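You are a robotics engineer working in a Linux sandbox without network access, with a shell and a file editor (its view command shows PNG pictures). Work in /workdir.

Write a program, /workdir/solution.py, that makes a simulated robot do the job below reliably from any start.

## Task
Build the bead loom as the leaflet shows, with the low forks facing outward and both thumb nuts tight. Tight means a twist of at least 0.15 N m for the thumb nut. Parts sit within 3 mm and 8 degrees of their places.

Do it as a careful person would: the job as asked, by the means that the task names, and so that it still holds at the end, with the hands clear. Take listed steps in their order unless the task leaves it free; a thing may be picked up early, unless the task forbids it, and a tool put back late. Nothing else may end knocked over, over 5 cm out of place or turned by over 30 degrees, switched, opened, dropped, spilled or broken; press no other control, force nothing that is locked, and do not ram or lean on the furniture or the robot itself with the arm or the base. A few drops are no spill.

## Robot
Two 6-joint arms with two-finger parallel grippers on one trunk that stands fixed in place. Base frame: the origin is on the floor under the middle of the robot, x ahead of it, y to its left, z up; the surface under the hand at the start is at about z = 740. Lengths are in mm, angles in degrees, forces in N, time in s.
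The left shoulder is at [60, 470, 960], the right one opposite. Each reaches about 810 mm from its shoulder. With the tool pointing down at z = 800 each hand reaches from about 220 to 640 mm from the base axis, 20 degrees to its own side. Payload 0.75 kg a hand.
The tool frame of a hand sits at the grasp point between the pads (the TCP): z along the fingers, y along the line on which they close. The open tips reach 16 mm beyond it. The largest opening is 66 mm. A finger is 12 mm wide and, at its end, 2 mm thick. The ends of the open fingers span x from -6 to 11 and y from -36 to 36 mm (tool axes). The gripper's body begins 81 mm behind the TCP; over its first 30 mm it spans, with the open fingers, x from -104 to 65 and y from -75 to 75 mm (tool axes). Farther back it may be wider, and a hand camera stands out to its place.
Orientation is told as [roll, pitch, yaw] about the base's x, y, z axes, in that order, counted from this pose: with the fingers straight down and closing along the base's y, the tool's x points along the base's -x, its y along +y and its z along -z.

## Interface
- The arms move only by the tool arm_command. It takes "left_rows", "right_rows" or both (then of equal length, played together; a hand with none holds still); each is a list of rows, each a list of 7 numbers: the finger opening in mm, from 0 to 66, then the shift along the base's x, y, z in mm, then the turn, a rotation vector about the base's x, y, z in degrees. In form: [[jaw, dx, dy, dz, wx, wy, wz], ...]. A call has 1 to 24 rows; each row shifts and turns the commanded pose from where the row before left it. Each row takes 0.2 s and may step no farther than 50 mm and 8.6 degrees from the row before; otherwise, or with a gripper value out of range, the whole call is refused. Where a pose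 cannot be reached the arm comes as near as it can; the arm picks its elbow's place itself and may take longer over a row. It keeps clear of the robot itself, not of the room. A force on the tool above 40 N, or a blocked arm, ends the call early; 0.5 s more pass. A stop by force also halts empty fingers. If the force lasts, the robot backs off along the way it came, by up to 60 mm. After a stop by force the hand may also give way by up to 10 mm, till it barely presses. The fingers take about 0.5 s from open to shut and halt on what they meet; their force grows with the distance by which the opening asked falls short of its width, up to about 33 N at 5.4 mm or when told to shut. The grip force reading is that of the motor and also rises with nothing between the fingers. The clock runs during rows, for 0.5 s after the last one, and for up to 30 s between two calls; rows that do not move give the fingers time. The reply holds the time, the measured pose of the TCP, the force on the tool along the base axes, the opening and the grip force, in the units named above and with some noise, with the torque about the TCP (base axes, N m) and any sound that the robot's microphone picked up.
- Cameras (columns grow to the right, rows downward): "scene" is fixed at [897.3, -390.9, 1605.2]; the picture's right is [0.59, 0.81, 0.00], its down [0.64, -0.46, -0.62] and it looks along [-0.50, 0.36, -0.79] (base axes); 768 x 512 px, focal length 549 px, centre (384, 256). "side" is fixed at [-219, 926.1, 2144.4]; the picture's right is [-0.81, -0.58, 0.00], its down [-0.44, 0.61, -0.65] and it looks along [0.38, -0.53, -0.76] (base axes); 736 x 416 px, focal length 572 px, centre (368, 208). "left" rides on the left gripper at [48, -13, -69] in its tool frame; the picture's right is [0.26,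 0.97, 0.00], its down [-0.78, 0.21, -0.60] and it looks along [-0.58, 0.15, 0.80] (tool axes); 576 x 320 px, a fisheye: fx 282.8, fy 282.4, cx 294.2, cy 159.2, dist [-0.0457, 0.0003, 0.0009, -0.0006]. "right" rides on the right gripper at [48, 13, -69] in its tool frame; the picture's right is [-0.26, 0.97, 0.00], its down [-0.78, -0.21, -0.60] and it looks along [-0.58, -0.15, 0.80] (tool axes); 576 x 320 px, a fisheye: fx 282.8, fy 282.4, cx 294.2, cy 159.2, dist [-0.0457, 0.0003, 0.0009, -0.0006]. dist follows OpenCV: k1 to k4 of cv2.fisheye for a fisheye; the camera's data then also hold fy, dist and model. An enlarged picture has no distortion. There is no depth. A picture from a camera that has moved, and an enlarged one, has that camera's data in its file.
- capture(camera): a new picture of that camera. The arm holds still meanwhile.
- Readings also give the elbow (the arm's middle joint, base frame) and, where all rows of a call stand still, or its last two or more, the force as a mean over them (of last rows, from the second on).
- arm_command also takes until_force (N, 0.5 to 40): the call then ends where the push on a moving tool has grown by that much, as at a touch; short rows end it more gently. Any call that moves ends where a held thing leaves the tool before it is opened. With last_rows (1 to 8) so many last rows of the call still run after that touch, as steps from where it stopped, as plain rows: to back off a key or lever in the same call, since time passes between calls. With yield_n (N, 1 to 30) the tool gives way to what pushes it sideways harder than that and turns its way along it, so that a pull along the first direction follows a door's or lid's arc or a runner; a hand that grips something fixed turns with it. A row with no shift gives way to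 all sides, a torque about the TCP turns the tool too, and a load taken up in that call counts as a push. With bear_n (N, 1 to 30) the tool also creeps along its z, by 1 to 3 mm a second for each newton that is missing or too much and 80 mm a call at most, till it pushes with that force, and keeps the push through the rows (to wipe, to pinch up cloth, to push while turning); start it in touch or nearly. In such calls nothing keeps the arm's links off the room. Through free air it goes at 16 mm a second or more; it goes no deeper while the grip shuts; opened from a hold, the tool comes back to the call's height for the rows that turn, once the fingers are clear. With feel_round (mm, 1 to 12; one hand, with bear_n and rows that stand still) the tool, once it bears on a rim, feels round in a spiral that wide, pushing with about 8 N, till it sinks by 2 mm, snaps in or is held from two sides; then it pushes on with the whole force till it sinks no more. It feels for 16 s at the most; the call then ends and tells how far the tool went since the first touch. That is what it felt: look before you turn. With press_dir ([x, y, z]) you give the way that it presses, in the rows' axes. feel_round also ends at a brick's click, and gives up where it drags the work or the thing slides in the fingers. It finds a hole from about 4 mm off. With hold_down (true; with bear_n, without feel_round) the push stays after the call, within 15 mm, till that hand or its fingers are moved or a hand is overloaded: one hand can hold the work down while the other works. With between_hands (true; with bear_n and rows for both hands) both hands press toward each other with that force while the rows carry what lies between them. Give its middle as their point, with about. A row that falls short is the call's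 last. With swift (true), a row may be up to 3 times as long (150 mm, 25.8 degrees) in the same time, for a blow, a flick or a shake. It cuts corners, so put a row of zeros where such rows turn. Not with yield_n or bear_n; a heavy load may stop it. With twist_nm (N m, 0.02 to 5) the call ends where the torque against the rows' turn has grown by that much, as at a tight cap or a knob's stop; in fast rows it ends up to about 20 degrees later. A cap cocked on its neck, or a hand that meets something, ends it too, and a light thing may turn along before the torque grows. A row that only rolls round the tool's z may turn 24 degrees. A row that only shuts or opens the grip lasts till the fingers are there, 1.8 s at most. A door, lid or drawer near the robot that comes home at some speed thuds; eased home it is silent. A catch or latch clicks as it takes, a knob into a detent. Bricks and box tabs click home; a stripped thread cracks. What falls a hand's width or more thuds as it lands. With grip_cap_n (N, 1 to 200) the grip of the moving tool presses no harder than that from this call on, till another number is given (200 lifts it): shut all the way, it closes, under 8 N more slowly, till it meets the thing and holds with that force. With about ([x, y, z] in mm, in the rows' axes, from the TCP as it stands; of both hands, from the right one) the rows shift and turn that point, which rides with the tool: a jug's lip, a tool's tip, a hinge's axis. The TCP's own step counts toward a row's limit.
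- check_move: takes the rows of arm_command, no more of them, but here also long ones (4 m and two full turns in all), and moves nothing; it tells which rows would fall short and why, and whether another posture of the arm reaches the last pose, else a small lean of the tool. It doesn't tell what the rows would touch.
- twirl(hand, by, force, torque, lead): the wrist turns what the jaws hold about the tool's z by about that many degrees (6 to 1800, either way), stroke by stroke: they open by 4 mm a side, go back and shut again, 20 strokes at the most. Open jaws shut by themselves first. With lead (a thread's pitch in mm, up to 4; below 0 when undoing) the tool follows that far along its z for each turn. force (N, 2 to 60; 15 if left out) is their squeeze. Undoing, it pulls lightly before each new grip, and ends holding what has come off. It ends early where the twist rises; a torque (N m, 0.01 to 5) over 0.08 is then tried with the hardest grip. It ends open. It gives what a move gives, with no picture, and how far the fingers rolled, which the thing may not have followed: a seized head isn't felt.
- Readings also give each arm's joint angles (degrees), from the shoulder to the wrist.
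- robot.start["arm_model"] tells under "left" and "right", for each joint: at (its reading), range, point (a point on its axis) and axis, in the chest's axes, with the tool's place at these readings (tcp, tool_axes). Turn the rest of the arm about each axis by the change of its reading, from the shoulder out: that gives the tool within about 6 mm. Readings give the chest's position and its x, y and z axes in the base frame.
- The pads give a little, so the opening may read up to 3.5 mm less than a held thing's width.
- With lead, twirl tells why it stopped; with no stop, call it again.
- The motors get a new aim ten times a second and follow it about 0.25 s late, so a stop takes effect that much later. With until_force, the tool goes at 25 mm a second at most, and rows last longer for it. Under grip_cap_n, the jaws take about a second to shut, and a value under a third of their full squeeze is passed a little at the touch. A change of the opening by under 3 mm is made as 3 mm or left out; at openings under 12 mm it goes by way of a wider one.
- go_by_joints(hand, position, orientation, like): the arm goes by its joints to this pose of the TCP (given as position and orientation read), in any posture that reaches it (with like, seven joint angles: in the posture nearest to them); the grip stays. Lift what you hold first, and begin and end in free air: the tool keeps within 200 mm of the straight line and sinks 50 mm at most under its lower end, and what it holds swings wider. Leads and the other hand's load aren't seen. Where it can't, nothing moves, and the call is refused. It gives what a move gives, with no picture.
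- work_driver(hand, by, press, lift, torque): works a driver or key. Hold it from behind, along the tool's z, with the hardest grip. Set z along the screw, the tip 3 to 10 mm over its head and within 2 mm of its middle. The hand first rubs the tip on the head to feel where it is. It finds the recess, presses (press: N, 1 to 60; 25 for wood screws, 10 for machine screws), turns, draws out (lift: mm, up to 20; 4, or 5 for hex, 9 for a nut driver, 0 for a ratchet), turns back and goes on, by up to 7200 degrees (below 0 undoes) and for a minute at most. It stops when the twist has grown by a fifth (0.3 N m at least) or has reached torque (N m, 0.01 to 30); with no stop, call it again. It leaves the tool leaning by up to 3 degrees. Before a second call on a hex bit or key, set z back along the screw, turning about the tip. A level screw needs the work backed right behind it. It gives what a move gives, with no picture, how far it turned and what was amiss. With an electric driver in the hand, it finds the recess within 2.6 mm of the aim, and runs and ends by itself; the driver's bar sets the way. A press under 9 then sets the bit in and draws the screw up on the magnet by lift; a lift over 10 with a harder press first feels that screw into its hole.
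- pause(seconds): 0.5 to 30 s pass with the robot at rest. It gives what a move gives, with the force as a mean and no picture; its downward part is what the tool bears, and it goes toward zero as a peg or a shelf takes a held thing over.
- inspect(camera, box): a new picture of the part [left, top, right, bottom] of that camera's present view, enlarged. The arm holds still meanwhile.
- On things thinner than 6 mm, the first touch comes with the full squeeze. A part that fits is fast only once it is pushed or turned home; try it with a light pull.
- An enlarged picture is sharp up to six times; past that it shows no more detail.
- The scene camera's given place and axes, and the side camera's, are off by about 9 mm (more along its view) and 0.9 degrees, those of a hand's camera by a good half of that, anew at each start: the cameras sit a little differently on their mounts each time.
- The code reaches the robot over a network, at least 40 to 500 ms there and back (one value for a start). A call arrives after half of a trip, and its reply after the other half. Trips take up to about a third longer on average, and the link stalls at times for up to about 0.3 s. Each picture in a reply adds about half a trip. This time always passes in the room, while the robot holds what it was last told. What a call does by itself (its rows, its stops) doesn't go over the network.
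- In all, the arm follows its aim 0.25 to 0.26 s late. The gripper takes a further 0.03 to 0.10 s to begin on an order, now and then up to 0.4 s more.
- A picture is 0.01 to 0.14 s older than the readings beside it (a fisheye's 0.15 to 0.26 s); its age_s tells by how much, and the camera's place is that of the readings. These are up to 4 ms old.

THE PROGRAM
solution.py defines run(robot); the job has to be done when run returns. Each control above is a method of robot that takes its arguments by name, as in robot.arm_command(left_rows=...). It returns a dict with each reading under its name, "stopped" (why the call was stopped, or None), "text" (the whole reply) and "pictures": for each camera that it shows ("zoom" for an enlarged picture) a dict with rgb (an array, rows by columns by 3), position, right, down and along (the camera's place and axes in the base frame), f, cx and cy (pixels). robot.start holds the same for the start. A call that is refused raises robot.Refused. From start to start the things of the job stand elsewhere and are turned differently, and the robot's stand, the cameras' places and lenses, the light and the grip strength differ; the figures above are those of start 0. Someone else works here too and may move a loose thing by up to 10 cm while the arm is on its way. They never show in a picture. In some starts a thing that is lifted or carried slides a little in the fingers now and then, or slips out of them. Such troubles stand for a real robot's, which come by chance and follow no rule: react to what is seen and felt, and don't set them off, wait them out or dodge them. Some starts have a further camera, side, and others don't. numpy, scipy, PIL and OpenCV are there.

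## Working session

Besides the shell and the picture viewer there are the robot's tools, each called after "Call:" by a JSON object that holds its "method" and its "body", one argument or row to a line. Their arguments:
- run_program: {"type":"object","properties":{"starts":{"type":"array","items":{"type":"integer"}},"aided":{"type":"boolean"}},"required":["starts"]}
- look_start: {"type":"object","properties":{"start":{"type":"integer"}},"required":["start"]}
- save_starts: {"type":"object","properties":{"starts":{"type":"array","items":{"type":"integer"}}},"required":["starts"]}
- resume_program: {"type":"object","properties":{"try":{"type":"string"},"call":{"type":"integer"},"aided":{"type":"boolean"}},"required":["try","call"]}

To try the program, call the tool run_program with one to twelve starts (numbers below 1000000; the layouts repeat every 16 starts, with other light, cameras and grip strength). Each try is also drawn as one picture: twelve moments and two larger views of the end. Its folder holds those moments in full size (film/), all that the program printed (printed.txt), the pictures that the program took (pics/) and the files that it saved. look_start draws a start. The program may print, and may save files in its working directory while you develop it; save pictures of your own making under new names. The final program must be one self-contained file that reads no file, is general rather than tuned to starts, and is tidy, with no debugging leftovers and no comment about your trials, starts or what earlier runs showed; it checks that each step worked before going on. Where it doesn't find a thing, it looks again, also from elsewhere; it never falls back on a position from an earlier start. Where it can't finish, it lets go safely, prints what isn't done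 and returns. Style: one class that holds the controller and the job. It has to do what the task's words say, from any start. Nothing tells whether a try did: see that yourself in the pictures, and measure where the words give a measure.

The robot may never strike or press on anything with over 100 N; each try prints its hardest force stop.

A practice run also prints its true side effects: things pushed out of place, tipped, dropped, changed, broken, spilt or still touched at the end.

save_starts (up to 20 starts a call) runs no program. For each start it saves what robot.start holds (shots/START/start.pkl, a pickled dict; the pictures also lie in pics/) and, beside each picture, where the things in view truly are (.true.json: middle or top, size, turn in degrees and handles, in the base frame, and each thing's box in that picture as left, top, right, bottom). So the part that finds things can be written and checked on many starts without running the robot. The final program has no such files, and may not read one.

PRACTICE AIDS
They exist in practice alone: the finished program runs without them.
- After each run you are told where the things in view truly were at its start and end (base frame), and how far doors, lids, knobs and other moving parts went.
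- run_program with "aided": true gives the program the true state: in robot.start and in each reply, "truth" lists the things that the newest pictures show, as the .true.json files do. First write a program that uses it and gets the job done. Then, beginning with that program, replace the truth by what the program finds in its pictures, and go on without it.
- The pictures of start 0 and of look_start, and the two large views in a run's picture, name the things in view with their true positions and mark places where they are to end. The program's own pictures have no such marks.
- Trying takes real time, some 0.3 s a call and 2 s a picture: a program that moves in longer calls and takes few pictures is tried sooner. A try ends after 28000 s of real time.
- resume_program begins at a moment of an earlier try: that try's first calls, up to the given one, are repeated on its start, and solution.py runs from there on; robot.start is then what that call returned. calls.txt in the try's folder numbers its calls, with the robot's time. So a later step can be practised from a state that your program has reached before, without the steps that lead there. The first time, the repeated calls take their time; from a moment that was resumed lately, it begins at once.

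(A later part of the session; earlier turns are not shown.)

```bash
cd /workdir && cat src/f_class.py
```

```text
# --------------------------------------------------------------------------- the robot at its job

WIDE_LENS = [60, 0, 516, 320]
JOINT_PLAY = np.array([0.3, 0.7, 0.4, 0.05, 0.05, 0.25])
JOINT_STIFFNESS = np.array([0.7, 1.6, 2.9, 0.2, 0.6, 0.26])
SLACK = spread(0.5, 0.5, 0.5, 0.12, 0.12, 0.12)
MODEL_ERROR = spread(0.12, 0.12, 0.12, 0.1, 0.1, 0.1)
ROW_SHIFT, ROW_TURN, ROW_ROLL, ROWS = 42.0, 8.0, 23.0, 24
TRUNK_FRONT, TRUNK_TOP = 190.0, 845.0
STROKE, LEAD_IN, PITCH = 270.0, 5.3, 1.0
TIGHT, FIRM_TWIST = 0.17, 0.24


class Setback(Exception):
    """A step did not work out."""


def read_pose(reading, name):
    roll, pitch, yaw = reading[name + "_orientation"]
    return frame(reading[name + "_position"], about_z(yaw) @ about_y(pitch) @ about_x(roll) @ TOOL_DOWN)


class LoomBuilder:
    """Keeps one Gaussian belief about arms, cameras and parts, moves the arms by it, and builds the loom."""

    def __init__(self, robot):
        self.robot = robot
        self.mean, self.doubt = np.zeros(0), np.zeros((0, 0))
        self.kinds = kinds()
        self.things = []
        self.arms = [self.new_arm(name) for name in ("left", "right")]
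        self.cameras = [Record(name=name, picture=picture, slot=self.unknown(spread(8, 8, 10, 0.8, 0.8, 0.8)))
                        for name, picture in robot.start["pictures"].items() if name in ("scene", "side")]
        self.base = self.new_thing("base", "base")
        self.block = self.new_thing("block", "parts block")
        self.cradle = self.new_thing("cradle", "bar cradle")
        self.spools = {colour: self.new_thing("spool", colour + " spool") for colour in STUDS}
        self.nuts = [self.new_thing("nut", "thumb nut") for _ in STUDS]
        self.cup = self.new_thing("cup", "bead cup")
        self.uprights = [self.new_thing("upright", "upright") for _ in SOCKETS]
        self.rollers = [self.new_thing("roller", "warp roller") for _ in range(2)]
        self.bars = [self.new_thing("bar", "spring bar") for _ in range(2)]
        self.steps = leaflet_steps()
        self.front, self.back = 300.0, 750.0

    # ----------------------------------------------------------------------- belief

    def unknown(self, doubt):
        """Adds six unknowns to the belief and gives their indices."""
        slot = np.arange(6) + len(self.mean)
        self.mean, self.doubt = np.r_[self.mean, np.zeros(6)], np.pad(self.doubt, (0, 6))
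        self.loosen(slot, doubt)
        return slot

    def loosen(self, slot, doubt, memory=1.0):
        """Adds doubt to six unknowns, of whose past value only the given share is kept."""
        self.mean[slot] *= memory
        self.doubt[slot] *= memory
        self.doubt[:, slot] *= memory
        self.doubt[np.ix_(slot, slot)] += doubt

    def new_arm(self, name):
        start = self.robot.start
        arm = arm_geometry(name, start)
        arm.zeros = self.unknown(spread(1.0, 0.9, 1.1, 3.5, 2.5, 3.0))
        arm.mount = self.unknown(spread(5, 5, 5, 0.3, 0.3, 0.3))
        arm.eye = self.unknown(spread(5, 5, 7, 0.6, 0.6, 0.6))
        arm.slack = self.unknown(SLACK)
        arm.read = read_pose(start, name)
        arm.q = joint_angles(arm, arm.read)
        arm.aim = joint_angles(arm, frame(arm.read[:3, 3] + UP * 6, TOOL_DOWN))
        arm.centre, arm.looked = arm.aim - arm.q, arm.q
        arm.jaw = arm.opening = start[name + "_width"]
        arm.lens, arm.held, arm.width = None, None, 0.0
        return arm

    def new_thing(self, sort, name):
        thing = Record(name=name, sort=sort, kind=self.kinds[sort], slot=self.unknown(np.eye(6)), rest=None, parent=None,
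                       holder=None, done=False)
        self.things.append(thing)
        return thing

    def put(self, thing, rest, doubt, parent=None, holder=None):
        """Believes anew that the thing rests at this pose: on the table, on a parent or in a hand."""
        if thing.holder:
            thing.holder.held = None
        if holder:
            holder.held = thing
        thing.rest, thing.parent, thing.holder = rest, parent, holder
        self.loosen(thing.slot, doubt, 0.0)

    def tool(self, arm, q=None, mean=None):
        """Where the tool truly is when the joints read q."""
        mean = self.mean if mean is None else mean
        pose = tool_pose(arm, (arm.q if q is None else q) + mean[arm.zeros])
        return nudged(self.mounting(arm, mean) @ pose, mean[arm.slack])

    @staticmethod
    def mounting(arm, mean):
        return nudged(frame(arm.shoulder), mean[arm.mount]) @ frame(-arm.shoulder)

    def readings_for(self, arm, pose):
        """What the joints read when the tool truly is at the pose."""
        bare = inverse(self.mounting(arm, self.mean)) @ nudged(pose, -self.mean[arm.slack])
        return joint_angles(arm, bare) - self.mean[arm.zeros]

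    def pose(self, thing, mean=None):
        mean = self.mean if mean is None else mean
        own = nudged(thing.rest, mean[thing.slot])
        if thing.holder:
            return self.tool(thing.holder, None, mean) @ own
        return self.pose(thing.parent, mean) @ own if thing.parent else own

    def in_hand(self, thing):
        return nudged(thing.rest, self.mean[thing.slot])

    def family(self, thing):
        return [thing] + [other for other in self.things if other.parent is thing]

    def known(self):
        return [thing for thing in self.things if thing.rest is not None]

    # ----------------------------------------------------------------------- looking

    def look(self, arm):
        """A view from a hand's camera."""
        picture = self.robot.inspect(camera=arm.name, box=WIDE_LENS)["pictures"]["zoom"]
        if arm.lens is None:
            arm.lens = inverse(arm.read) @ camera_pose(picture)
        memory = math.exp(-length(arm.q - arm.looked) / 40)
        self.loosen(arm.slack, SLACK * (1 - memory ** 2), memory)
        arm.looked = arm.q
        view = view_of(picture, None)
        view.place = lambda mean: self.tool(arm, None, mean) @ nudged(arm.lens, mean[arm.eye])
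        view.arm = arm
        return view

    def look_from(self, camera, box):
        """An enlarged view from a fixed camera."""
        picture = self.robot.inspect(camera=camera.name, box=[int(edge) for edge in box])["pictures"]["zoom"]
        view, given = view_of(picture, None), camera_pose(picture)
        view.place = lambda mean: nudged(given, mean[camera.slot])
        view.arm = None
        return view

    def blockers(self, view, spared):
        """The solids that may hide something from the view: the arms and all things but the spared ones."""
        solids = []
        for arm in self.arms:
            solids += placed(hand_solids(round(arm.opening)), self.tool(arm))
            if arm is not view.arm:
                elbow, wrist, _ = skeleton(arm, arm.q)
                corners = np.array(list(itertools.product((-32, 32), repeat=3)))
                solids += [hull(np.vstack([corners + a, corners + b])) for a, b in ((arm.shoulder, elbow), (elbow, wrist))]
        for thing in self.known():
            if not any(thing is other for other in spared):
                solids += placed(thing.kind.shape.solids, self.pose(thing))
        return solids

    def sight(self, view, shape, where, blockers):
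        """Fits a shape whose pose is where(mean) to the view, without changing the belief."""
        view.pose = view.place(self.mean)
        expected = where(self.mean)
        slopes = np.zeros((6, len(self.mean)))
        for index in range(0, len(self.mean), 6):
            for offset, step in enumerate([None] + list(np.eye(6))):
                mean = self.mean.copy()
                mean[index:index + 6] += 0.01 * (np.arange(1, 7) ** 0.5 if step is None else step)
                twist = twist_between(expected, view.pose @ inverse(view.place(mean)) @ where(mean)) / 0.01
                if step is not None:
                    slopes[:, index + offset - 1] = twist
                elif abs(twist).max() < 1e-4:
                    break
        doubt = slopes @ self.doubt @ slopes.T + MODEL_ERROR
        fit = locate(view, shape, expected, doubt, blockers)
        fit.doubt, fit.slopes, fit.twist = doubt, slopes, twist_between(expected, fit.pose)
        fit.surprise = math.sqrt(fit.twist @ np.linalg.solve(doubt, fit.twist))
        return fit

    def learn(self, fit):
        gain = self.doubt @ fit.slopes.T @ np.linalg.inv(fit.doubt)
        settled = np.linalg.inv(np.linalg.inv(fit.doubt) + fit.weight)
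        self.mean = self.mean + gain @ fit.twist
        self.doubt = self.doubt - gain @ (fit.doubt - settled) @ gain.T

    def observe(self, view, thing, whole=False):
        """Measures a thing, or with whole also what it carries, in a view; tells whether it was seen where it is believed."""
        members = self.family(thing) if whole else [thing]
        shape = assembly([(member.kind.shape, inverse(self.pose(thing)) @ self.pose(member)) for member in members])
        shape.pitch = thing.kind.shape.pitch
        blockers = self.blockers(view, members)
        fit = self.sight(view, shape, lambda mean: self.pose(thing, mean), blockers)
        if fit.count < 20 or fit.score < thing.kind.sure:
            return False
        self.learn(fit)
        return True

    def see_fingers(self, arm):
        """Learns from the fingers' edges how the camera sits on the hand."""
        fit = self.sight(self.look(arm), finger_shape(arm.opening), lambda mean: self.tool(arm, None, mean), [])
        if fit.score > 0.7:
            self.learn(fit)
        return fit.score > 0.7

    # ----------------------------------------------------------------------- moving

    def note(self, reading):
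        for arm in self.arms:
            arm.read = read_pose(reading, arm.name)
            arm.q, arm.opening = joint_angles(arm, arm.read), reading[arm.name + "_width"]
            arm.force, arm.twist = np.array(reading[arm.name + "_force"]), reading[arm.name + "_moment"][2]

    def play(self, arm, aims, rest=0, **options):
        """Moves the arm's aim through these joint angles; tells whether it ran to the end."""
        rows = []
        for start, end in zip([arm.aim] + list(aims), aims):
            count, excess = 1, 2.0
            turn = ROW_TURN if abs(end - start)[:5].max() > 1e-9 else ROW_ROLL
            while excess > 1:
                poses = [tool_pose(arm, q) for q in np.linspace(start, end, count + 1)]
                steps = np.array([twist_between(a, b) for a, b in zip(poses, poses[1:])])
                excess = max(np.linalg.norm(steps[:, :3], axis=1).max() / ROW_SHIFT,
                             np.linalg.norm(steps[:, 3:], axis=1).max() / turn)
                count = math.ceil(count * excess)
            rows += steps.tolist()
        rows = [[float(arm.jaw)] + row for row in rows + [[0.0] * 6] * rest]
        before = arm.q
        for first in range(0, len(rows), ROWS):
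            reading = self.robot.arm_command(**{arm.name + "_rows": rows[first:first + ROWS]}, **options)
            self.note(reading)
            if reading["stopped"] or "out of reach" in reading["text"]:
                arm.aim = arm.q
                return False
        if len(aims):
            arm.aim = aims[-1]
        lag, moved = arm.aim - arm.q, arm.q - before
        arm.centre = np.where(abs(moved) > 0.15, lag - np.sign(moved) * JOINT_PLAY,
                              np.clip(arm.centre, lag - JOINT_PLAY, lag + JOINT_PLAY))
        return True

    def aim_for(self, arm, q, start):
        """The aim under which the joints, coming from start, stop at q in spite of friction and sag."""
        way = q - start
        share = np.clip(abs(way) / 0.08, 0, 1) ** 2
        return q + share * (arm.centre + np.sign(way) * JOINT_PLAY) + (1 - share) * (arm.aim - arm.q)

    def steer(self, arm, *poses, rest=0):
        """A short move through free air, by way of these poses."""
        stops = [arm.q] + [self.readings_for(arm, within_reach(arm, pose)) for pose in poses]
        if not self.play(arm, [self.aim_for(arm, q, before) for before, q in zip(stops, stops[1:])], rest):
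            raise Setback("the arm was stopped")

    def set_jaw(self, arm, opening):
        arm.jaw = float(np.clip(opening, 0, 66))
        self.play(arm, [], 2)

    def clearance(self, arm, pose, opening, obstacles, load=None):
        """The least distance from the hand, and its load, to the obstacles, the table, the trunk and the leaflet."""
        points = hand_points(round(opening), arm.side)
        points = carry(pose, points if load is None else np.vstack([points, load]))
        heights = points[:, 2] - TABLE
        behind = (self.back + 0.35 * heights - points[:, 0])[heights < 330]
        before = np.maximum(points[:, 0] - TRUNK_FRONT, points[:, 2] - TRUNK_TOP)
        return min(behind.min(initial=40), before.min(), heights.min(), least_distance(points[heights < 135], obstacles))

    def obstacles(self, spared=()):
        return [(self.pose(thing), thing.kind) for thing in self.known()
                if not thing.holder and not any(thing is other for other in spared)]

    def travel(self, arm, pose, rest=0):
        """Goes up, across and down to a pose, as low as the things on the table allow."""
        for other in self.arms:
            if other is not arm:
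                self.park(other)
        self.fly(arm, pose)
        self.steer(arm, pose, rest=rest)

    def fly(self, arm, pose):
        obstacles, start = self.obstacles(), self.tool(arm)
        load = carry(self.in_hand(arm.held), arm.held.kind.shape.edges[::6, :3]) if arm.held else None
        opening = arm.opening if arm.held else max(arm.jaw, arm.opening)
        for height in np.arange(min(start[2, 3], pose[2, 3]), TABLE + 330, 20):
            ends = [self.readings_for(arm, within_reach(arm, shifted(end, UP * max(height - end[2, 3], 0))))
                    for end in (start, pose)]
            count = int(abs(ends[1] - ends[0]) @ (0.5, 0.4, 0.3, 0.2, 0.2, 0.1)) + 3
            if all(self.clearance(arm, self.tool(arm, q), opening, obstacles, load) > 22 for q in np.linspace(*ends, count)):
                break
        last = self.readings_for(arm, within_reach(arm, shifted(pose, UP * min(max(height - pose[2, 3], 0), 15))))
        stops = [arm.q, ends[0], ends[1], last]
        aims = [self.aim_for(arm, q, before) for before, q in zip(stops, stops[1:]) if abs(q - before).max() > 0.3]
        if aims and not self.play(arm, aims):
            raise Setback("the arm was stopped on its way")

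    def park(self, arm):
        home = frame(arm.shoulder + (230, -20 * arm.side, 20), TOOL_DOWN)
        if length(self.tool(arm)[:3, 3] - home[:3, 3]) > 40:
            self.fly(arm, home)

    def point_slopes(self, arm, point):
        """Shift of a point of the tool, and turn of the tool, per degree of each joint."""
        slopes = jacobian(arm, arm.q)
        slopes[:3] += np.cross(slopes[3:].T * RADIAN, self.tool(arm)[:3, :3] @ point).T
        return slopes

    def sink(self, arm, goal, point, step, gain=0.6):
        """Lowers the tool by a step while the wrist, whose joints have the least play, keeps a point of it over its goal."""
        slopes = self.point_slopes(arm, point)
        change = np.linalg.solve(slopes, [0, 0, -step, 0, 0, 0])
        change[3:5] += np.linalg.solve(slopes[:2, 3:5], gain * (carry(goal, point) - carry(self.tool(arm), point))[:2])
        centre = arm.centre
        shake = [arm.aim + change + (0, 0, 0, 0, 0, 2.5)] if step < 1 else []
        if not self.play(arm, shake + [arm.aim + change]):
            raise Setback("the arm was stopped")
        arm.centre = centre + 0.6 * (arm.centre - centre)

    def miss(self, arm, goal, point):
        """How far a point of the tool lies beside and above its goal."""
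        offset = carry(self.tool(arm), point) - carry(goal, point)
        return length(offset[:2]), offset[2]

    def settle(self, arm, goal, point, height, tolerance):
        """Comes down to this height above the goal with the point right over it."""
        patience = 5
        for _ in range(20):
            beside, above = self.miss(arm, goal, point)
            left = above - height
            if left < 0.8:
                patience -= 1
                if beside < tolerance or patience < 0:
                    break
            if left > 22 or beside > 5:
                self.steer(arm, shifted(goal, UP * (height + max(left / 2.5, 9))))
            else:
                self.sink(arm, goal, point, np.clip(left - 0.5, 0, max(2.0, 0.45 * left)))
        beside, above = self.miss(arm, goal, point)
        if beside > 2.5 or above > height + 2.5:
            raise Setback("the hand did not come to rest at its goal")

    def lower(self, arm, goal, point, mouth):
        """Lowers the tool until it is at its goal or bears lightly on something, and gives the height that is left."""
        centre, owed, above = arm.centre, 0.0, self.miss(arm, goal, point)[1]
        while above > -0.5:
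            step = 2.5 if above > mouth - 5 else np.clip(above - 3, 2.5, 8)
            self.sink(arm, goal, point, step, 0.5 if above > mouth else 0.0)
            before, above = above, self.miss(arm, goal, point)[1]
            owed = max(owed + step - (before - above), 0.0)
            if owed > 14 or (before - above < 0.6 and owed > (3 if above < 1.5 else 8)):
                break
        arm.centre = centre
        return above

    def stir(self, arm, point, radius):
        """Moves a point of the tool round a small level circle, so that a part that bears on a rim drops in."""
        slopes, centre = self.point_slopes(arm, point)[:2, 3:5], arm.centre
        aims = [arm.aim + np.r_[0, 0, 0, np.linalg.solve(slopes, about_z(angle)[:2, 0] * radius), 0]
                for angle in range(0, 405, 45)]
        if not self.play(arm, aims + [arm.aim]):
            raise Setback("the arm was stopped")
        arm.centre = centre

    def rise(self, arm, height, rest=0):
        start = self.tool(arm)
        self.steer(arm, shifted(start, UP * min(5, height / 2)))
        self.steer(arm, shifted(start, UP * height * 0.4), shifted(start, UP * height), rest=rest)
```

```bash
cd /workdir && cat src/h_skills.py && cat devrun.py solution.py lg.sh mk.sh
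```

```text
    # ----------------------------------------------------------------------- taking and placing

    def take(self, move):
        """Looks at the thing from close by, grips it as planned and lifts it clear."""
        arm, hold, thing = move.arm, move.grip, move.thing
        planned = self.pose(thing)
        arm.jaw = 66.0
        self.travel(arm, shifted(planned @ move.start @ hold.pose, UP * 70), 1)
        view = self.look(arm)
        if thing.parent:
            self.observe(view, thing.parent, whole=thing.parent is not self.base)
        if not self.observe(view, thing):
            raise Setback(f"the {thing.name} is not where it was")
        place = self.pose(thing) @ move.start
        goal = place @ hold.pose
        arm.jaw = min(hold.width + 16, 66.0)
        self.steer(arm, shifted(goal, UP * 45), shifted(goal, UP * 20))
        self.settle(arm, goal, np.array([0, 0, 10.0]), 0, 1.3)
        self.set_jaw(arm, 0)
        if abs(arm.opening + 1.0 - hold.width) > 3.5:
            self.set_jaw(arm, hold.width + 16)
            raise Setback(f"the grip on the {thing.name} missed")
        rest = inverse(self.tool(arm)) @ place
        rest[1, 3] -= carry(rest, hold.pose[:3, 3] + hold.pose[:3, 2] * 10)[1]
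        self.put(thing, rest, spread(1, 0.6, 0.8, 2, 2, 2), holder=arm)
        arm.width = arm.opening
        self.rise(arm, 45)

    def see_held(self, arm, view):
        """Measures how the held thing lies in the fingers, where it may have slid."""
        thing = arm.held
        for slide in (spread(1, 0.1, 1, 0.5, 2.5, 0.5), spread(5, 0.5, 6, 2, 10, 3)):
            self.loosen(thing.slot, slide)
            if abs(arm.opening - arm.width) < 3 and self.observe(view, thing):
                return
        raise Setback(f"the {thing.name} is not seen in the hand")

    def hover(self, arm, parent, pose, mouth):
        """Brings the held thing to just above the mouth of its place, looking at both on the way.

        Gives the tool's goal and the point of the tool at which the thing will touch first."""
        thing = arm.held

        def goal():
            return (self.pose(parent) @ pose if parent else pose) @ inverse(self.in_hand(thing))

        self.travel(arm, shifted(goal(), UP * (mouth + 48)), 1)
        for height in (mouth + 20, mouth + 13):
            view = self.look(arm)
            if parent and not self.observe(view, parent):
                raise Setback(f"the {parent.name} is not where it was")
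            self.see_held(arm, view)
            self.steer(arm, shifted(goal(), UP * height), rest=int(height > mouth + 15))
        point = carry(self.in_hand(thing), (0, 0, -TENON * (thing.sort == "upright")))
        self.settle(arm, goal(), point, mouth + 2, 0.8 if mouth else 2.0)
        return goal(), point

    def insert(self, arm, goal, point, mouth):
        """Lowers the held thing all the way, stirring it where it bears on a rim."""
        left, radii = self.lower(arm, goal, point, mouth), [5.0, 3.5, 2.5, 1.5]
        while left > (2.2 if mouth else 4.0):
            if not radii:
                raise Setback(f"the {arm.held.name} does not go in")
            self.stir(arm, point, radii.pop())
            stuck, left = left, self.miss(arm, goal, point)[1]
            if left < stuck - 1.5:
                left = self.lower(arm, goal, point, mouth)

    def let_go(self, arm, parent, pose):
        """Opens the fingers, draws the hand up and looks where the thing has come to rest."""
        thing = arm.held
        self.set_jaw(arm, arm.opening + 15)
        self.put(thing, pose, spread(1.5, 1.5, 1.5, 2, 2, 2), parent)
        self.rise(arm, 60)
        self.confirm(arm, thing)

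    def confirm(self, arm, thing):
        self.set_jaw(arm, 66)
        view = self.look(arm)
        if thing.parent:
            self.observe(view, thing.parent)
        if not self.observe(view, thing):
            raise Setback(f"the {thing.name} is not where it was put")

    def misfit(self, thing, seat):
        """By how many millimetres and degrees the thing is off its seat."""
        off = inverse(self.pose(self.base) @ seat.pose) @ self.pose(thing)
        axes = {"upright": (0, 2), "roller": (1,), "bar": (1,)}.get(thing.sort, (2,))
        cosine = min(abs(off[axis, axis]) if axis == 1 else off[axis, axis] for axis in axes)
        return length(off[:3, 3]), math.acos(np.clip(cosine, -1, 1)) / RADIAN

    def carry_out(self, move):
        """Takes a thing and puts it at a seat or a free spot."""
        arm, thing, seat = move.arm, move.thing, move.seat
        self.take(move)
        if seat and thing.sort == "nut":
            self.screw_on(arm, seat)
        else:
            mouth = seat.depth if seat else 0.0
            self.insert(arm, *self.hover(arm, move.parent, move.pose @ move.end, mouth), mouth)
            self.let_go(arm, move.parent, move.pose @ move.end)
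        if seat:
            shift, turn = self.misfit(thing, seat)
            if shift > 2.7 or turn > 6:
                raise Setback(f"the {thing.name} is not fully in its place")
            seat.thing, thing.done = thing, True

    # ----------------------------------------------------------------------- thumb nuts

    def stroke(self, arm, nut, angle, **options):
        """Turns the gripped nut clockwise about its own axis; tells whether the stroke ran to its end."""
        start, axis, aims = tool_pose(arm, arm.aim), frame((NUT_OFFSET, 0, 0)), []
        for turn in np.linspace(0, angle, math.ceil(angle / 7.9) + 1)[1:]:
            aims.append(joint_angles(arm, start @ axis @ flat(0, 0, 0, turn) @ inverse(axis)))
        centre = arm.centre
        whole = self.play(arm, aims, **options)
        arm.centre = centre
        if abs(arm.opening - arm.width) > 3:
            raise Setback("the thumb nut left the fingers")
        return whole

    def regrip(self, arm, nut, look):
        """Opens the fingers, turns the wrist back and grips the nut again."""
        self.set_jaw(arm, 40)
        back = np.r_[arm.aim[:5], -STROKE / 2 * arm.side]
        turn = tool_pose(arm, back)[:3, :3] - tool_pose(arm, arm.aim)[:3, :3]
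        centred = joint_angles(arm, shifted(tool_pose(arm, back), -turn[:, 0] * NUT_OFFSET))
        centre = arm.centre
        if not self.play(arm, [back, centred], 1):
            raise Setback("the arm was stopped")
        arm.centre = centre
        if look:
            self.loosen(self.base.slot, spread(1, 1, 0.01, 0.01, 0.01, 0.3))
            self.loosen(nut.slot, spread(0.1, 0.1, 1, 0.3, 0.3, 0.1))
            view = self.look(arm)
            if not (self.observe(view, self.base) and self.observe(view, nut)):
                raise Setback("the thumb nut is not seen on its stud")
        point = np.array([NUT_OFFSET, 0, 16])
        goal = frame(self.pose(nut)[:3, 3] + UP * 2.5, self.tool(arm)[:3, :3]) @ frame(-point)
        for _ in range(8):
            beside, above = self.miss(arm, goal, point)
            if above < -2:
                self.steer(arm, shifted(goal, UP * 3))
            elif above > 1.5 or beside > 1.4:
                self.sink(arm, goal, point, 2.0 * (above > 1.5))
            else:
                break
        self.set_jaw(arm, 0)
        if abs(arm.opening - 23) > 2.5:
            raise Setback("the grip on the thumb nut missed")

    def tighten(self, arm, nut, friction):
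        """Turns on in small steps while the twist lasts; gives the twist that the nut has borne."""
        twists = [0.0]
        while len(twists) < 18 and arm.q[5] * arm.side < 162:
            if not self.stroke(arm, nut, 4, rest=2):
                raise Setback("the arm was stopped")
            twists.append(arm.twist - friction)
            if sorted(twists)[-2] > FIRM_TWIST or (len(twists) > 6 and max(twists) < 0.1):
                break
        return sorted(twists + [0.0])[-2]

    def screw_on(self, arm, seat):
        """Sets the held nut on its stud and turns it, stroke by stroke, until it is tight."""
        nut = arm.held
        turn = min(nut.kind.turns, key=lambda turn: abs(STROKE / 2 + arm.side * joint_angles(
            arm, self.pose(self.base) @ seat.pose @ turn @ inverse(self.in_hand(nut)))[5]))
        start = shifted(seat.pose @ turn, UP * (seat.depth - LEAD_IN))
        goal, point = self.hover(arm, self.base, start, LEAD_IN)
        self.lower(arm, goal, point, LEAD_IN)
        in_hand = self.in_hand(nut)
        self.put(nut, start, spread(0.3, 0.3, 1, 1, 1, 1), self.base)
        frictions = []
        for _ in range(3):
            self.stroke(arm, nut, STROKE / 3)
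            frictions.append(arm.twist)
            if self.miss(arm, goal, point)[1] > 2:
                self.stir(arm, point, 2.0)
        if self.miss(arm, goal, point)[1] > 2:
            self.put(nut, in_hand, spread(1, 1, 1, 2, 2, 2), holder=arm)
            raise Setback("the thumb nut does not go onto its stud")
        self.run_down(arm, nut, seat, frictions)

    def run_down(self, arm, nut, seat, frictions):
        for count in range(16):
            nut.rest = shifted(nut.rest, -UP * min(STROKE / 360 * PITCH, max(self.pose(nut)[2, 3] - TABLE - NUT_FOOT, 0)))
            self.regrip(arm, nut, look=count % 2 == 0)
            if self.stroke(arm, nut, STROKE, twist_nm=0.1) and arm.twist < np.median(frictions) + 0.12:
                frictions.append(arm.twist)
            elif self.tighten(arm, nut, np.median(frictions)) > TIGHT:
                self.set_jaw(arm, 40)
                self.rise(arm, 50)
                return self.confirm(arm, nut)
        raise Setback("the thumb nut does not get tight")

    # ----------------------------------------------------------------------- sliding the base

    def pull(self, pull):
        """Draws the base along a planned track by the shut fingertips in a mortise."""
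        arm, obstacles = pull.arm, self.obstacles(self.family(self.base)[:1])
        stands = [self.stand(), *pull.track]

        def tool_at(stand, hold):
            return flat(*stand[:2], TABLE, stand[2]) @ frame(pull.handle) @ hold.pose

        def cost(hold):
            return hold.cost + sum(self.pose_cost(arm, tool_at(stands[index], hold), 0, obstacles) / 3
                                   for index in (0, len(stands) // 2, -1))

        hold = min(handle_grips(), key=cost)
        if cost(hold) == np.inf:
            return False
        arm.jaw = 66.0
        self.travel(arm, shifted(tool_at(self.stand(), hold), UP * 70), 1)
        if not self.observe(self.look(arm), self.base):
            raise Setback("the base is not where it was")
        self.set_jaw(arm, 0)
        goal, tip = tool_at(self.stand(), hold), np.array([2.8, 0, 16])
        self.steer(arm, shifted(goal, UP * 28))
        self.settle(arm, goal, tip, 11, 2.0)
        if self.lower(arm, goal, tip, 9) > 4:
            raise Setback("the fingertips did not find the mortise")
        for first in range(0, len(pull.track), 6):
            leg = pull.track[first:first + 6]
            self.drag(arm, [tool_at(stand, hold) for stand in leg], tip, pull.way)
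            beside = self.miss(arm, tool_at(leg[-1], hold), tip)[0]
            self.put(self.base, flat(*leg[-1, :2], TABLE, leg[-1, 2]), spread(8 + beside, 8 + beside, 0.3, 0.1, 0.1, 4))
            if not self.observe(self.look(arm), self.base):
                raise Setback("the base is not where it was drawn")
            if length((self.stand() - leg[-1]) * (1, 1, 2.5)) > 18:
                break
        self.rise(arm, 50)
        self.loosen(self.base.slot, spread(2, 2, 0.05, 0.02, 0.02, 1))
        self.set_jaw(arm, 66)
        if not self.observe(self.look(arm), self.base):
            raise Setback("the base is not where it was drawn")
        return True

    def drag(self, arm, track, tip, way):
        """Leads the loaded fingertips along a track, its aim running ahead as far as it takes, then eases the load."""
        centre, goal = arm.centre, track[-1]
        for _ in range(len(track) + 10):
            here = carry(self.tool(arm), tip)
            left = (carry(goal, tip) - here)[:2] @ way
            if left < 3 or length(tool_pose(arm, arm.aim)[:3, 3] - arm.read[:3, 3]) > 60:
                break
            near = track[max(len(track) - 1 - int(left / STRIDE), 0)]
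            off = carry(near, tip) - here - UP * 2
            off[:2] += way * (min(left, 14) * 2 - off[:2] @ way)
            spin = wrapped(heading(near[:2, 1]) - heading(self.tool(arm)[:2, 1]))
            change = np.linalg.solve(self.point_slopes(arm, tip), np.r_[off / 2, 0, 0, spin / 2])
            if not self.play(arm, [arm.aim + change / 2, arm.aim + change]):
                raise Setback("the arm was stopped")
        for _ in range(2):
            self.play(arm, [joint_angles(arm, frame(arm.read[:3, 3], tool_pose(arm, arm.aim)[:3, :3])) + centre])
        arm.centre = centre

    def bring_base_near(self):
        """Slides the base, with loose parts first set out of its way, until the open seats are within easy reach."""
        for _ in range(12):
            for plan in self.slide_plans():
                swept = [thing for thing, hit in zip(plan.loose, plan.swept) if hit]
                if swept:
                    takes = self.holds(swept[0], self.pose(swept[0]), swept[0].kind.grips, self.obstacles(swept[:1]))
                    move = self.set_aside(swept[0], takes, keep_off=np.vstack([pull.track for pull in plan.pulls]))
                    if move.cost < np.inf:
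                        move.thing = swept[0]
                        self.carry_out(move)
                        break
                elif self.pull(plan.pulls[0]):
                    break
            else:
                return

    # ----------------------------------------------------------------------- the job

    def candidates(self, seat):
        if seat.colour:
            return [self.spools[seat.colour]]
        return [thing for thing in self.things if thing.sort == seat.sort and not thing.done]

    def hardest(self, seats):
        """The seat that is worst to reach goes first, while the others leave it room."""
        return max(seats, key=lambda seat: min([way.cost for way in self.seat_holds(self.candidates(seat)[0], seat)] + [99]))

    def assemble(self):
        for step in self.steps:
            while any(not seat.thing for seat in step):
                seat = self.hardest([seat for seat in step if not seat.thing])
                while not seat.thing:
                    self.carry_out(self.next_move(self.candidates(seat), seat))
from dev import *
import traceback,os
class Spy:
    """Wraps the robot: counts calls and pictures, keeps odd reply lines."""
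    def __init__(s,robot,pr): s.robot=robot; s.start=robot.start; s.Refused=robot.Refused; s.pr=pr; s.calls=0; s.npic=0; s.last=robot.start; s.truth=robot.start.get('truth'); s.hist=[]
    def __getattr__(s,name):
        f=getattr(s.robot,name)
        def call(**kw):
            r=f(**kw); s.calls+=1
            if name in('inspect','capture'): s.npic+=1; s.pic=list(r['pictures'].values())[0]
            if 'left_position' in r: s.last=r
            if r.get('truth'): s.truth=r['truth']
            ex=[l for l in r['text'].split('\n') if l and not l.startswith(('left_','right_','chest','t:','truth')) and 'joints allow' not in l]
            if name not in('inspect','capture') and (ex or r.get('stopped')): s.pr('  !!',name,r.get('stopped'),ex)
            return r
        return call
class Dev(LoomBuilder):
    verbose=1
    def __init__(s,robot):
        s.f=open('log.txt','w'); s.spy=Spy(robot,s.pr); s.nfit=0; s.moves=[]; os.makedirs('fits',exist_ok=True); s.label=''
        super().__init__(s.spy)
    def pr(s,*a): print(f'[{s.spy.calls}]',*a,file=s.f,flush=True)
    def observe(s,view,thing,*a,**k):
        s.label=thing.name+('(held)' if thing.holder else ''); r=super().observe(view,thing,*a,**k); s.label=''; return r
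    def look(s,arm):
        v=super().look(arm); v.n=s.spy.npic; v.pic=s.spy.pic; return v
    def look_from(s,cam,box):
        v=super().look_from(cam,box); v.n=s.spy.npic; v.pic=s.spy.pic; return v
    def sight(s,view,shape,where,blockers):
        f=super().sight(view,shape,where,blockers); s.nfit+=1
        s.pr(f'  fit{s.nfit} pic{view.n} {s.label} score {f.score:.2f} n {f.count} sur {f.surprise:.1f}',f.twist.round(1))
        cv2.imwrite(f'fits/{s.nfit:03d}.jpg',draw(view,[(shape,f.pose,blockers)],text=f'{s.nfit} {s.label} {f.score:.2f}'),[cv2.IMWRITE_JPEG_QUALITY,92])
        pickle.dump(dict(n=view.n,pic={k:v for k,v in view.pic.items() if k!='rgb'},pose=view.pose,shape=shape,expected=where(s.mean),doubt=f.doubt,bl=blockers,fit=f.pose,score=f.score,label=s.label),open(f'fits/{s.nfit:03d}.pkl','wb'))
        return f
    def play(s,arm,aims,rest=0,**k):
        r=super().play(arm,aims,rest,**k); L=s.spy.last
        s.moves.append(dict(call=s.spy.calls,h=arm.name,aim=arm.aim,q=arm.q,centre=arm.centre,T=s.tool(arm),F=L[arm.name+'_force'],M=L[arm.name+'_moment'],w=arm.opening)); return r
    def settle(s,arm,goal,point,height,tol):
        c=s.spy.calls
        try: super().settle(arm,goal,point,height,tol)
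        finally: s.pr('  settle',round(height,1),np.round(s.miss(arm,goal,point),2),'rot',twist_between(goal,s.tool(arm))[3:].round(1),s.spy.calls-c,'calls')
    def lower(s,arm,goal,point,mouth):
        c=s.spy.calls; r=super().lower(arm,goal,point,mouth); s.pr('  lower',np.round(s.miss(arm,goal,point),2),'F',arm.force,s.spy.calls-c,'calls'); return r
    def stir(s,arm,point,radius):
        s.pr('  STIR',radius); return super().stir(arm,point,radius)
    def carry_out(s,m):
        checkpoint(s); s.pr('MOVE',m.thing.name,s.pose(m.thing)[:3,3].round(),m.arm.name,'lean',m.grip.lean,'w',m.grip.width,'cost',round(m.cost,1),'to','seat' if m.seat else 'base' if m.parent else 'table',m.pose[:3,3].round()); return super().carry_out(m)
    def pull(s,p):
        checkpoint(s); s.pr('PULL',p.arm.name,p.handle,s.stand().round(1),'->',p.track[-1].round(1)); r=super().pull(p); s.pr('  pulled',s.stand().round(1)); return r
    def misfit(s,thing,seat):
        r=super().misfit(thing,seat); s.pr('  misfit',thing.name,np.round(r,1)); return r
    def stroke(s,arm,nut,angle,**k):
        r=super().stroke(arm,nut,angle,**k); s.pr('  stroke',angle,r,'q6',round(arm.q[5]),'M',arm.twist,'w',arm.opening,'off',carry(inverse(s.tool(arm)),s.pose(nut)[:3,3]).round(1),'z',round(s.pose(nut)[2,3]-TABLE,1)); return r
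    def report(s,t): s.pr('REPORT',t); print(t)
    def snap(s,P,rad,tag,cams=None):
        for cam in s.cameras:
            if cams and cam.name not in cams: continue
            p=cam.picture; v=Record(pose=nudged(camera_pose(p),s.mean[cam.slot]),f=p['f'],centre=np.array([p['cx'],p['cy']]))
            u=project(v,np.array(P,float)); h=p['f']*rad/length(P-v.pose[:3,3]); H,W=p['rgb'].shape[:2]
            b=[max(0,u[0]-h*1.4),max(0,u[1]-h),min(W,u[0]+h*1.4),min(H,u[1]+h)]
            if b[2]-b[0]>20 and b[3]-b[1]>20:
                im=s.spy.inspect(camera=cam.name,box=[int(x) for x in b])['pictures']['zoom']['rgb'][...,::-1].copy(); cv2.putText(im,f'{s.spy.calls} {tag}',(4,20),0,.7,(255,255,0),2); cv2.imwrite(f'snap_{s.spy.npic:03d}_{tag}.jpg',im)
    def from_truth(s):
        tr=s.spy.start['truth']; T=lambda n:[t for t in tr if n in t['name']]; D=spread(3,3,.05,.02,.02,1.5)
        def at(t): return flat(*t['centre'][:2],TABLE,t['yaw'])
        s.put(s.base,at(T('base')[0]),spread(1,1,.05,.02,.02,.5))
        u=T('upright'); c=np.mean([t['centre'] for t in u],0); s.put(s.block,flat(*c[:2],TABLE,u[0]['yaw'])@flat(-4,0,0),D)
        u=T('roller')+T('spring'); c=np.mean([t['centre'] for t in u],0); s.put(s.cradle,flat(*c[:2],TABLE,u[0]['yaw']),D)
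        for th,(x,y) in zip(s.uprights,SOCKETS): s.put(th,flat(x,y,PLATE),spread(.4,.3,.2,1,.7,1),s.block)
        for th,x,z in zip(s.rollers+s.bars,(-75,25,-25,75),(21,21,19,19)): s.put(th,flat(x,0,z),spread(.8,1.5,.5,.3,.1,.7),s.cradle)
        for c,th in s.spools.items(): s.put(th,at(T(c)[0]),D)
        for th,t in zip(s.nuts,T('nut')): s.put(th,at(t),D)
        s.put(s.cup,at(T('cup')[0]),D)
        near=[s.pose(t)[0,3]-t.kind.size for t in s.things if not t.parent and t.kind.grips]
        s.front=min(300,min(near)-5); s.back=max(650,max(carry(s.pose(t),t.kind.shape.edges[:,:3])[:,0].max() for t in s.things)+20)
    def save(s):
        pickle.dump(dict(moves=s.moves,mean=s.mean),open('log.pkl','wb'))
        for a in s.arms: s.pr(a.name,'zeros',s.mean[a.zeros],'mount',s.mean[a.mount],'eye',s.mean[a.eye])
        for t in s.known(): s.pr(t.name,s.pose(t)[:3,3].round(1),rotation_vector(s.pose(t)[:3,:3]).round(1))
def guarded(d,f):
    try: f()
    except Exception: d.pr(traceback.format_exc())
    d.save()
def checkpoint(d):
    pickle.dump({k:v for k,v in d.__dict__.items() if k not in('robot','spy','f','moves')},open(f'ck_{d.spy.calls}.pkl','wb'))
def restore(robot,run,call):
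    d=Dev.__new__(Dev); d.__dict__.update(pickle.load(open(glob.glob(f'/workdir/runs/{run:03d}_*/ck_{call}.pkl')[0],'rb')))
    d.f=open('log.txt','w'); d.robot=d.spy=Spy(robot,d.pr); d.spy.calls=call; d.moves=[]; os.makedirs('fits',exist_ok=True); return d
def calibrate(d):
    for a in d.arms: d.park(a)
    for a in d.arms:
        for j in (36,66):
            d.set_jaw(a,j); d.see_fingers(a)
    B=d.pose(d.base)
    for a in d.arms:
        for spin,lean,up in ((0,30,170),(80,10,130),(-80,20,130)):
            P=np.array([B[0,3]-20,B[1,3]-60*a.side,TABLE+PLATE]); R=about_z(heading(P-a.shoulder))@about_y(-lean)@about_z(spin)@TOOL_DOWN
            d.travel(a,frame(P-R[:,2]*up,R),1); d.observe(d.look(a),d.base)
import sys; sys.path.insert(0,'/workdir')
from devrun import *
def run(robot):
    d=Dev(robot)
    def job():
        d.from_truth(); calibrate(d); d.bring_base_near(); d.assemble()
        for a in d.arms: d.park(a)
    guarded(d,job)
#!/bin/bash
cat $(ls -d /workdir/runs/* | tail -${1:-1} | head -1)/log.txt
cat /workdir/src/*.py > /workdir/build.py
```

Call:
{"method": "run_program", "body": {
  "starts": [1],
  "aided": true
}}

```text
start 1: the program ran to its end; ended at 96 s after 68 calls; force stops 0; side effects: w loom base is still touched; picture: runs/018_start1/film.png
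truly, at the start (base frame, mm): loom base middle [465.0, 56.0, 773.0], turned 71.0 degrees; loom upright middle [485.0, 403.0, 790.0], turned -113.0 degrees; loom upright middle [419.0, 431.0, 790.0], turned -113.0 degrees; loom upright middle [448.0, 314.0, 790.0], turned -113.0 degrees; loom upright middle [381.0, 342.0, 790.0], turned -113.0 degrees; warp roller middle [511.0, -214.0, 761.0], turned -86.0 degrees; spring bar middle [514.0, -265.0, 759.0], turned -86.0 degrees; warp roller middle [517.0, -314.0, 761.0], turned -86.0 degrees; spring bar middle [521.0, -364.0, 759.0], turned -86.0 degrees; teal thread spool middle [276.0, 166.0, 758.0], turned -124.0 degrees; red thread spool middle [307.0, -426.0, 758.0], turned -23.0 degrees; bead cup middle [365.0, -366.0, 754.0], turned 90.0 degrees; thumb nut middle [300.0, 396.0, 746.0], turned -93.0 degrees; thumb nut middle [303.0, -209.0, 746.0], turned 19.0 degrees; parts block middle [435.0, 376.0, 749.0], turned -113.0 degrees
truly, at the end (base frame, mm): loom base middle [378.0, -24.0, 773.0], turned 73.0 degrees; loom upright middle [485.0, 403.0, 790.0], turned -113.0 degrees; loom upright middle [419.0, 431.0, 790.0], turned -113.0 degrees; loom upright middle [448.0, 314.0, 790.0], turned -113.0 degrees; loom upright middle [381.0, 342.0, 790.0], turned -113.0 degrees; warp roller middle [511.0, -214.0, 761.0], turned -86.0 degrees; spring bar middle [514.0, -265.0, 759.0], turned -86.0 degrees; warp roller middle [517.0, -314.0, 761.0], turned -86.0 degrees; spring bar middle [521.0, -364.0, 759.0], turned -86.0 degrees; teal thread spool middle [276.0, 166.0, 758.0], turned -124.0 degrees; red thread spool middle [307.0, -426.0, 758.0], turned -23.0 degrees; bead cup middle [365.0, -366.0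, 754.0], turned 90.0 degrees; thumb nut middle [300.0, 396.0, 746.0], turned -93.0 degrees; thumb nut middle [303.0, -209.0, 746.0], turned 19.0 degrees; parts block middle [435.0, 376.0, 749.0], turned -113.0 degrees; bar cradle middle [516.0, -290.0, 751.0], turned -86.0 degrees
```

```bash
cd /workdir && ./lg.sh | cut -c1-220 | tail -70
```

```text
[4]   fit1 pic1  score 0.89 n 160 sur 1.7 [-3.6  1.5  3.8 -0.  -0.4  0.8]
[6]   fit2 pic2  score 0.88 n 163 sur 7.2 [-0.1 -1.3  1.   0.1 -0.1  0.3]
[8]   fit3 pic3  score 0.96 n 152 sur 1.7 [ 3.5 -4.3  0.3 -0.2  0.2  0.7]
[10]   fit4 pic4  score 0.94 n 166 sur 1.2 [ 0.1 -0.2 -0.2 -0.   0.1 -0. ]
[13]   fit5 pic5 base score 0.87 n 286 sur 2.4 [-1.1 -1.1 -9.   3.3 -1.3 -5.4]
[16]   fit6 pic6 base score 0.83 n 198 sur 4.9 [-3.2  4.4 -1.6  0.1  0.   0.1]
[19]   fit7 pic7 base score 0.86 n 272 sur 5.9 [-0.7 -4.1  0.1  0.3 -0.2  0.1]
[23]   fit8 pic8 base score 0.82 n 266 sur 2.3 [-0.  -2.6 -8.5 -3.  -1.   0.9]
[26]   fit9 pic9 base score 0.85 n 282 sur 1.6 [ 3.3 -0.4  0.1 -0.3 -0.8 -0.6]
[29]   fit10 pic10 base score 0.88 n 270 sur 1.9 [ 0.4 -1.1  0.1 -0.2  0.3 -0.1]
[29] PULL right [-122.   80.   18.] [465.   56.3  70.9] -> [368.9 -30.5  73.5]
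[32]   fit11 pic11 base score 0.81 n 232 sur 1.2 [ 0.3 -0.1 -0.3 -0.2 -0.2 -0. ]
[39]   settle 11 [ 0.61 10.41] rot [ 0.2  0.4 -1.1] 5 calls
[44]   lower [ 0.34 -1.14] F [-1.7 -1.6  2.1] 5 calls
[52]   fit12 pic12 base score 0.93 n 51 sur 0.8 [ 5.   2.8 -0.  -0.  -0.1  0. ]
[61]   fit13 pic13 base score 0.90 n 67 sur 0.7 [ 6.5  4.7 -0.2 -0.1 -0.  -0.5]
[68]   !! arm_command None ["right hand out of reach, approached as far as the arm can: row 1 (row 1: the arm would meet the robot's body; short by 3.0 mm and 0.0 degrees)"]
[68] Traceback (most recent call last):
  File "/workdir/devrun.py", line 81, in guarded
    try: f()
         ~^^
  File "solution.py", line 6, in job
    d.from_truth(); calibrate(d); d.bring_base_near(); d.assemble()
                                  ~~~~~~~~~~~~~~~~~^^
  File "/workdir/build.py", line 1529, in bring_base_near
    elif self.pull(plan.pulls[0]):
         ~~~~~~~~~^^^^^^^^^^^^^^^
  File "/workdir/devrun.py", line 49, in pull
    checkpoint(s); s.pr('PULL',p.arm.name,p.handle,s.stand().round(1),'->',p.track[-1].round(1)); r=super().pull(p); s.pr('  pulled',s.stand().round(1)); return r
                                                                                                    ~~~~~~~~~~~~^^^
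  File "/workdir/build.py", line 1484, in pull
    self.drag(arm, [tool_at(stand, hold) for stand in leg], tip, pull.way)
    ~~~~~~~~~^^^^^^^^^^^^^^^^^^^^^^^^^^^^^^^^^^^^^^^^^^^^^^^^^^^^^^^^^^^^^
  File "/workdir/build.py", line 1512, in drag
    raise Setback("the arm was stopped")
dev.Setback: the arm was stopped

[68] left zeros [-0.28 -1.58  3.08  1.94 -2.78  4.45] mount [ 2.48 -0.76  4.19  0.13 -0.37  0.03] eye [-3.92  0.3   4.02  0.18  0.58  1.12]
[68] right zeros [-1.15 -0.23 -0.01  4.81 -1.25 -3.01] mount [-3.17 -6.38 -1.27  0.08  0.11 -0.1 ] eye [ 4.03  4.38  0.26 -0.34 -0.4   0.5 ]
[68] base [382.6 -19.  740. ] [-0.   0.  72.9]
[68] parts block [434.8 376.2 740. ] [   0.    0. -113.]
[68] bar cradle [ 515.8 -289.2  740. ] [  0.   0. -86.]
[68] teal spool [276. 166. 740.] [   0.    0. -124.]
[68] red spool [ 307. -426.  740.] [  0.   0. -23.]
[68] thumb nut [300. 396. 740.] [  0.   0. -93.]
[68] thumb nut [ 303. -209.  740.] [ 0.  0. 19.]
[68] bead cup [ 365. -366.  740.] [ 0.  0. 90.]
[68] upright [449.2 317.9 758. ] [   0.    0. -113.]
[68] upright [382.9 346.1 758. ] [   0.    0. -113.]
[68] upright [486.7 406.3 758. ] [   0.    0. -113.]
[68] upright [420.4 434.4 758. ] [   0.    0. -113.]
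[68] warp roller [ 510.5 -214.4  761. ] [  0.   0. -86.]
[68] warp roller [ 517.5 -314.2  761. ] [  0.   0. -86.]
[68] spring bar [ 514.  -264.3  759. ] [  0.   0. -86.]
[68] spring bar [ 521.  -364.1  759. ] [  0.   0. -86.]
```

```bash
cd /workdir && cat t_mv.py; python3 t_mv.py 18 44 68 | cut -c1-220; cat t_slab.py | head -40
```

```text
from dev import *
L=pickle.load(open(glob.glob(f'runs/{int(sys.argv[1]):03d}_*/log.pkl')[0],'rb'))
a,b=int(sys.argv[2]),int(sys.argv[3]); prev=None
for m in L['moves']:
    if a<=m['call']<=b:
        if prev: print(m['call'],m['T'][:3,3].round(1),'daim',(m['aim']-prev['aim']).round(2),'dq',(m['q']-prev['q']).round(2),'lag',(m['aim']-m['q']).round(2))
    prev=m
44 [352.  -31.1 763.7] daim [-0.    0.26  0.    0.01 -0.26 -0.03] dq [-0.01  0.29 -0.04 -0.02 -0.16 -0.01] lag [-0.15 -0.01 -0.58  0.02 -0.35  0.1 ]
45 [348.1 -37.2 762. ] daim [ 0.28 -2.83  5.82  0.09 -2.94 -0.66] dq [ 0.   -2.26  4.88  0.14 -3.94 -0.64] lag [ 0.13 -0.57  0.35 -0.04  0.64  0.07]
46 [338.9 -49.  761.9] daim [ 0.36 -2.67  5.32  0.12 -2.62 -0.5 ] dq [ 0.02 -2.62  5.34  0.25 -2.42 -0.73] lag [ 0.47 -0.62  0.33 -0.18  0.45  0.3 ]
47 [329.7 -59.6 762.2] daim [ 0.48 -2.44  4.83  0.12 -2.36 -0.51] dq [ 0.23 -2.52  4.99 -0.07 -2.52 -0.17] lag [ 0.71 -0.54  0.18  0.01  0.61 -0.04]
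48 [319.1 -69.2 762.1] daim [ 0.56 -2.24  4.47  0.12 -2.19 -0.51] dq [ 0.4  -2.1   4.27  0.   -1.91 -0.88] lag [ 0.88 -0.68  0.37  0.13  0.33  0.32]
49 [311.3 -75.6 762.3] daim [ 0.46 -1.54  3.03  0.1  -1.48 -0.17] dq [ 0.24 -1.41  2.84  0.36 -1.18 -0.67] lag [ 1.1  -0.81  0.57 -0.13  0.03  0.82]
50 [311.1 -75.4 762.9] daim [-0.95 -0.   -1.49 -0.11 -0.34 -0.98] dq [ 0.01 -0.02 -0.09  0.04  0.21 -0.7 ] lag [ 0.14 -0.79 -0.82 -0.28 -0.53  0.54]
51 [312.4 -73.8 762.6] daim [ 0.04 -1.13  2.05  0.17 -2.83 -0.36] dq [ 0.09 -0.6   1.22  0.01 -2.37 -0.04] lag [ 0.09 -1.32  0.01 -0.12 -0.99  0.22]
53 [308.1 -80.5 764.9] daim [ 0.46 -2.07  4.17  0.2  -2.12  0.1 ] dq [ 0.07 -2.28  4.02  0.13 -3.27 -0.11] lag [ 0.48 -1.11  0.16 -0.06  0.16  0.43]
54 [299.8 -88.5 766.4] daim [ 0.58 -1.83  3.93  0.21 -2.13  0.1 ] dq [ 0.33 -2.03  3.7   0.13 -2.13  0.06] lag [ 0.72 -0.9   0.39  0.02  0.17  0.47]
55 [290.7 -96.6 767.2] daim [ 0.59 -1.66  3.77  0.22 -2.13 -0.04] dq [ 0.34 -1.92  3.68  0.4  -2.13 -0.32] lag [ 0.97 -0.64  0.48 -0.16  0.17  0.75]
56 [ 281.3 -104.   767.6] daim [ 0.57 -1.55  3.65  0.25 -2.11 -0.12] dq [ 0.59 -1.78  3.45  0.03 -2.16 -0.02] lag [ 0.95 -0.4   0.68  0.06  0.21  0.64]
57 [ 271.7 -111.8  767.5] daim [ 0.52 -1.47  3.57  0.27 -2.09 -0.22] dq [ 0.47 -1.71  3.47  0.46 -2.15 -0.05] lag [ 0.99 -0.16  0.78 -0.14  0.27  0.48]
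58 [ 268.1 -115.5  767.9] daim [ 0.28 -0.63  1.88  0.18 -1.22 -0.45] dq [ 0.18 -0.74  1.37  0.01 -0.75 -0.2 ] lag [ 1.1  -0.06  1.29  0.03 -0.2   0.23]
59 [ 267.4 -113.9  771.7] daim [-1.03 -0.19 -3.33 -0.31  1.68 -0.71] dq [ 0.06  0.04 -1.15 -0.09  2.1  -1.  ] lag [ 0.01 -0.3  -0.89 -0.19 -0.62  0.52]
60 [ 270.4 -110.9  772.8] daim [ 0.15 -1.24  1.45  0.25 -2.12 -0.28] dq [-0.05 -0.47  0.7   0.37 -2.2  -0.4 ] lag [ 0.21 -1.07 -0.14 -0.31 -0.53  0.64]
62 [ 265.8 -117.7  771.2] daim [ 0.36 -1.12  3.58  0.36 -2.49  0.1 ] dq [ 0.08 -1.27  3.05  0.5  -2.85 -0.14] lag [ 0.49 -0.92  0.39 -0.44 -0.18  0.88]
63 [ 263.2 -122.   771.7] daim [ 0.37 -0.65  2.44  0.3  -1.81 -0.04] dq [ 0.08 -1.13  2.17  0.26 -2.13 -0.09] lag [ 0.77 -0.45  0.66 -0.4   0.14  0.92]
64 [ 262.9 -122.3  771.7] daim [ 0.32 -0.02  1.27  0.24 -1.26 -0.12] dq [ 0.12 -0.39  0.83  0.04 -1.34 -0.1 ] lag [ 0.96 -0.08  1.1  -0.2   0.22  0.9 ]
65 [ 261.8 -123.2  772.1] daim [ 0.32  0.01  1.23  0.24 -1.24 -0.09] dq [ 0.16 -0.51  0.97  0.08 -1.25  0.21] lag [ 1.12  0.45  1.35 -0.05  0.23  0.61]
66 [ 261.8 -123.4  772.3] daim [ 0.27  0.2   0.93  0.25 -1.12 -0.26] dq [ 0.02 -0.33  0.73  0.37 -1.21 -0.37] lag [ 1.38  0.97  1.55 -0.16  0.32  0.71]
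67 [ 261.8 -123.4  772.3] daim [ 0.27  0.21  0.94  0.28 -1.14 -0.29] dq [ 0.04 -0.09  0.21 -0.01 -0.35  0.13] lag [ 1.61  1.27  2.29  0.12 -0.47  0.29]
68 [ 261.7 -123.4  772.3] daim [-1.61 -1.27 -2.28 -0.11  0.48 -0.4 ] dq [ 0.01 -0.    0.01  0.02  0.01 -0.11] lag [0. 0. 0. 0. 0. 0.]
from dev import *
ims=[]
for s,c in ((9,'scene'),(0,'scene'),(5,'scene'),(15,'scene')):
    p=pickle.load(open(f'shots/{s}/start.pkl','rb'))['pictures'][c]; v=view_of(p,camera_pose(p)); im=cv2.resize(p['rgb'][...,::-1],None,fx=1.2,fy=1.2)
    for x,z,col in ((170,833,(0,255,0)),(170,793,(0,255,255)),(60,833,(255,0,0))):
        for u in project(v,np.array([(x,y,z) for y in range(-600,601,50)],float)): cv2.circle(im,tuple(int(k*1.2) for k in u),2,col,-1)
    ims.append(im)
cv2.imwrite('v/a.jpg',mont(ims,2))
```

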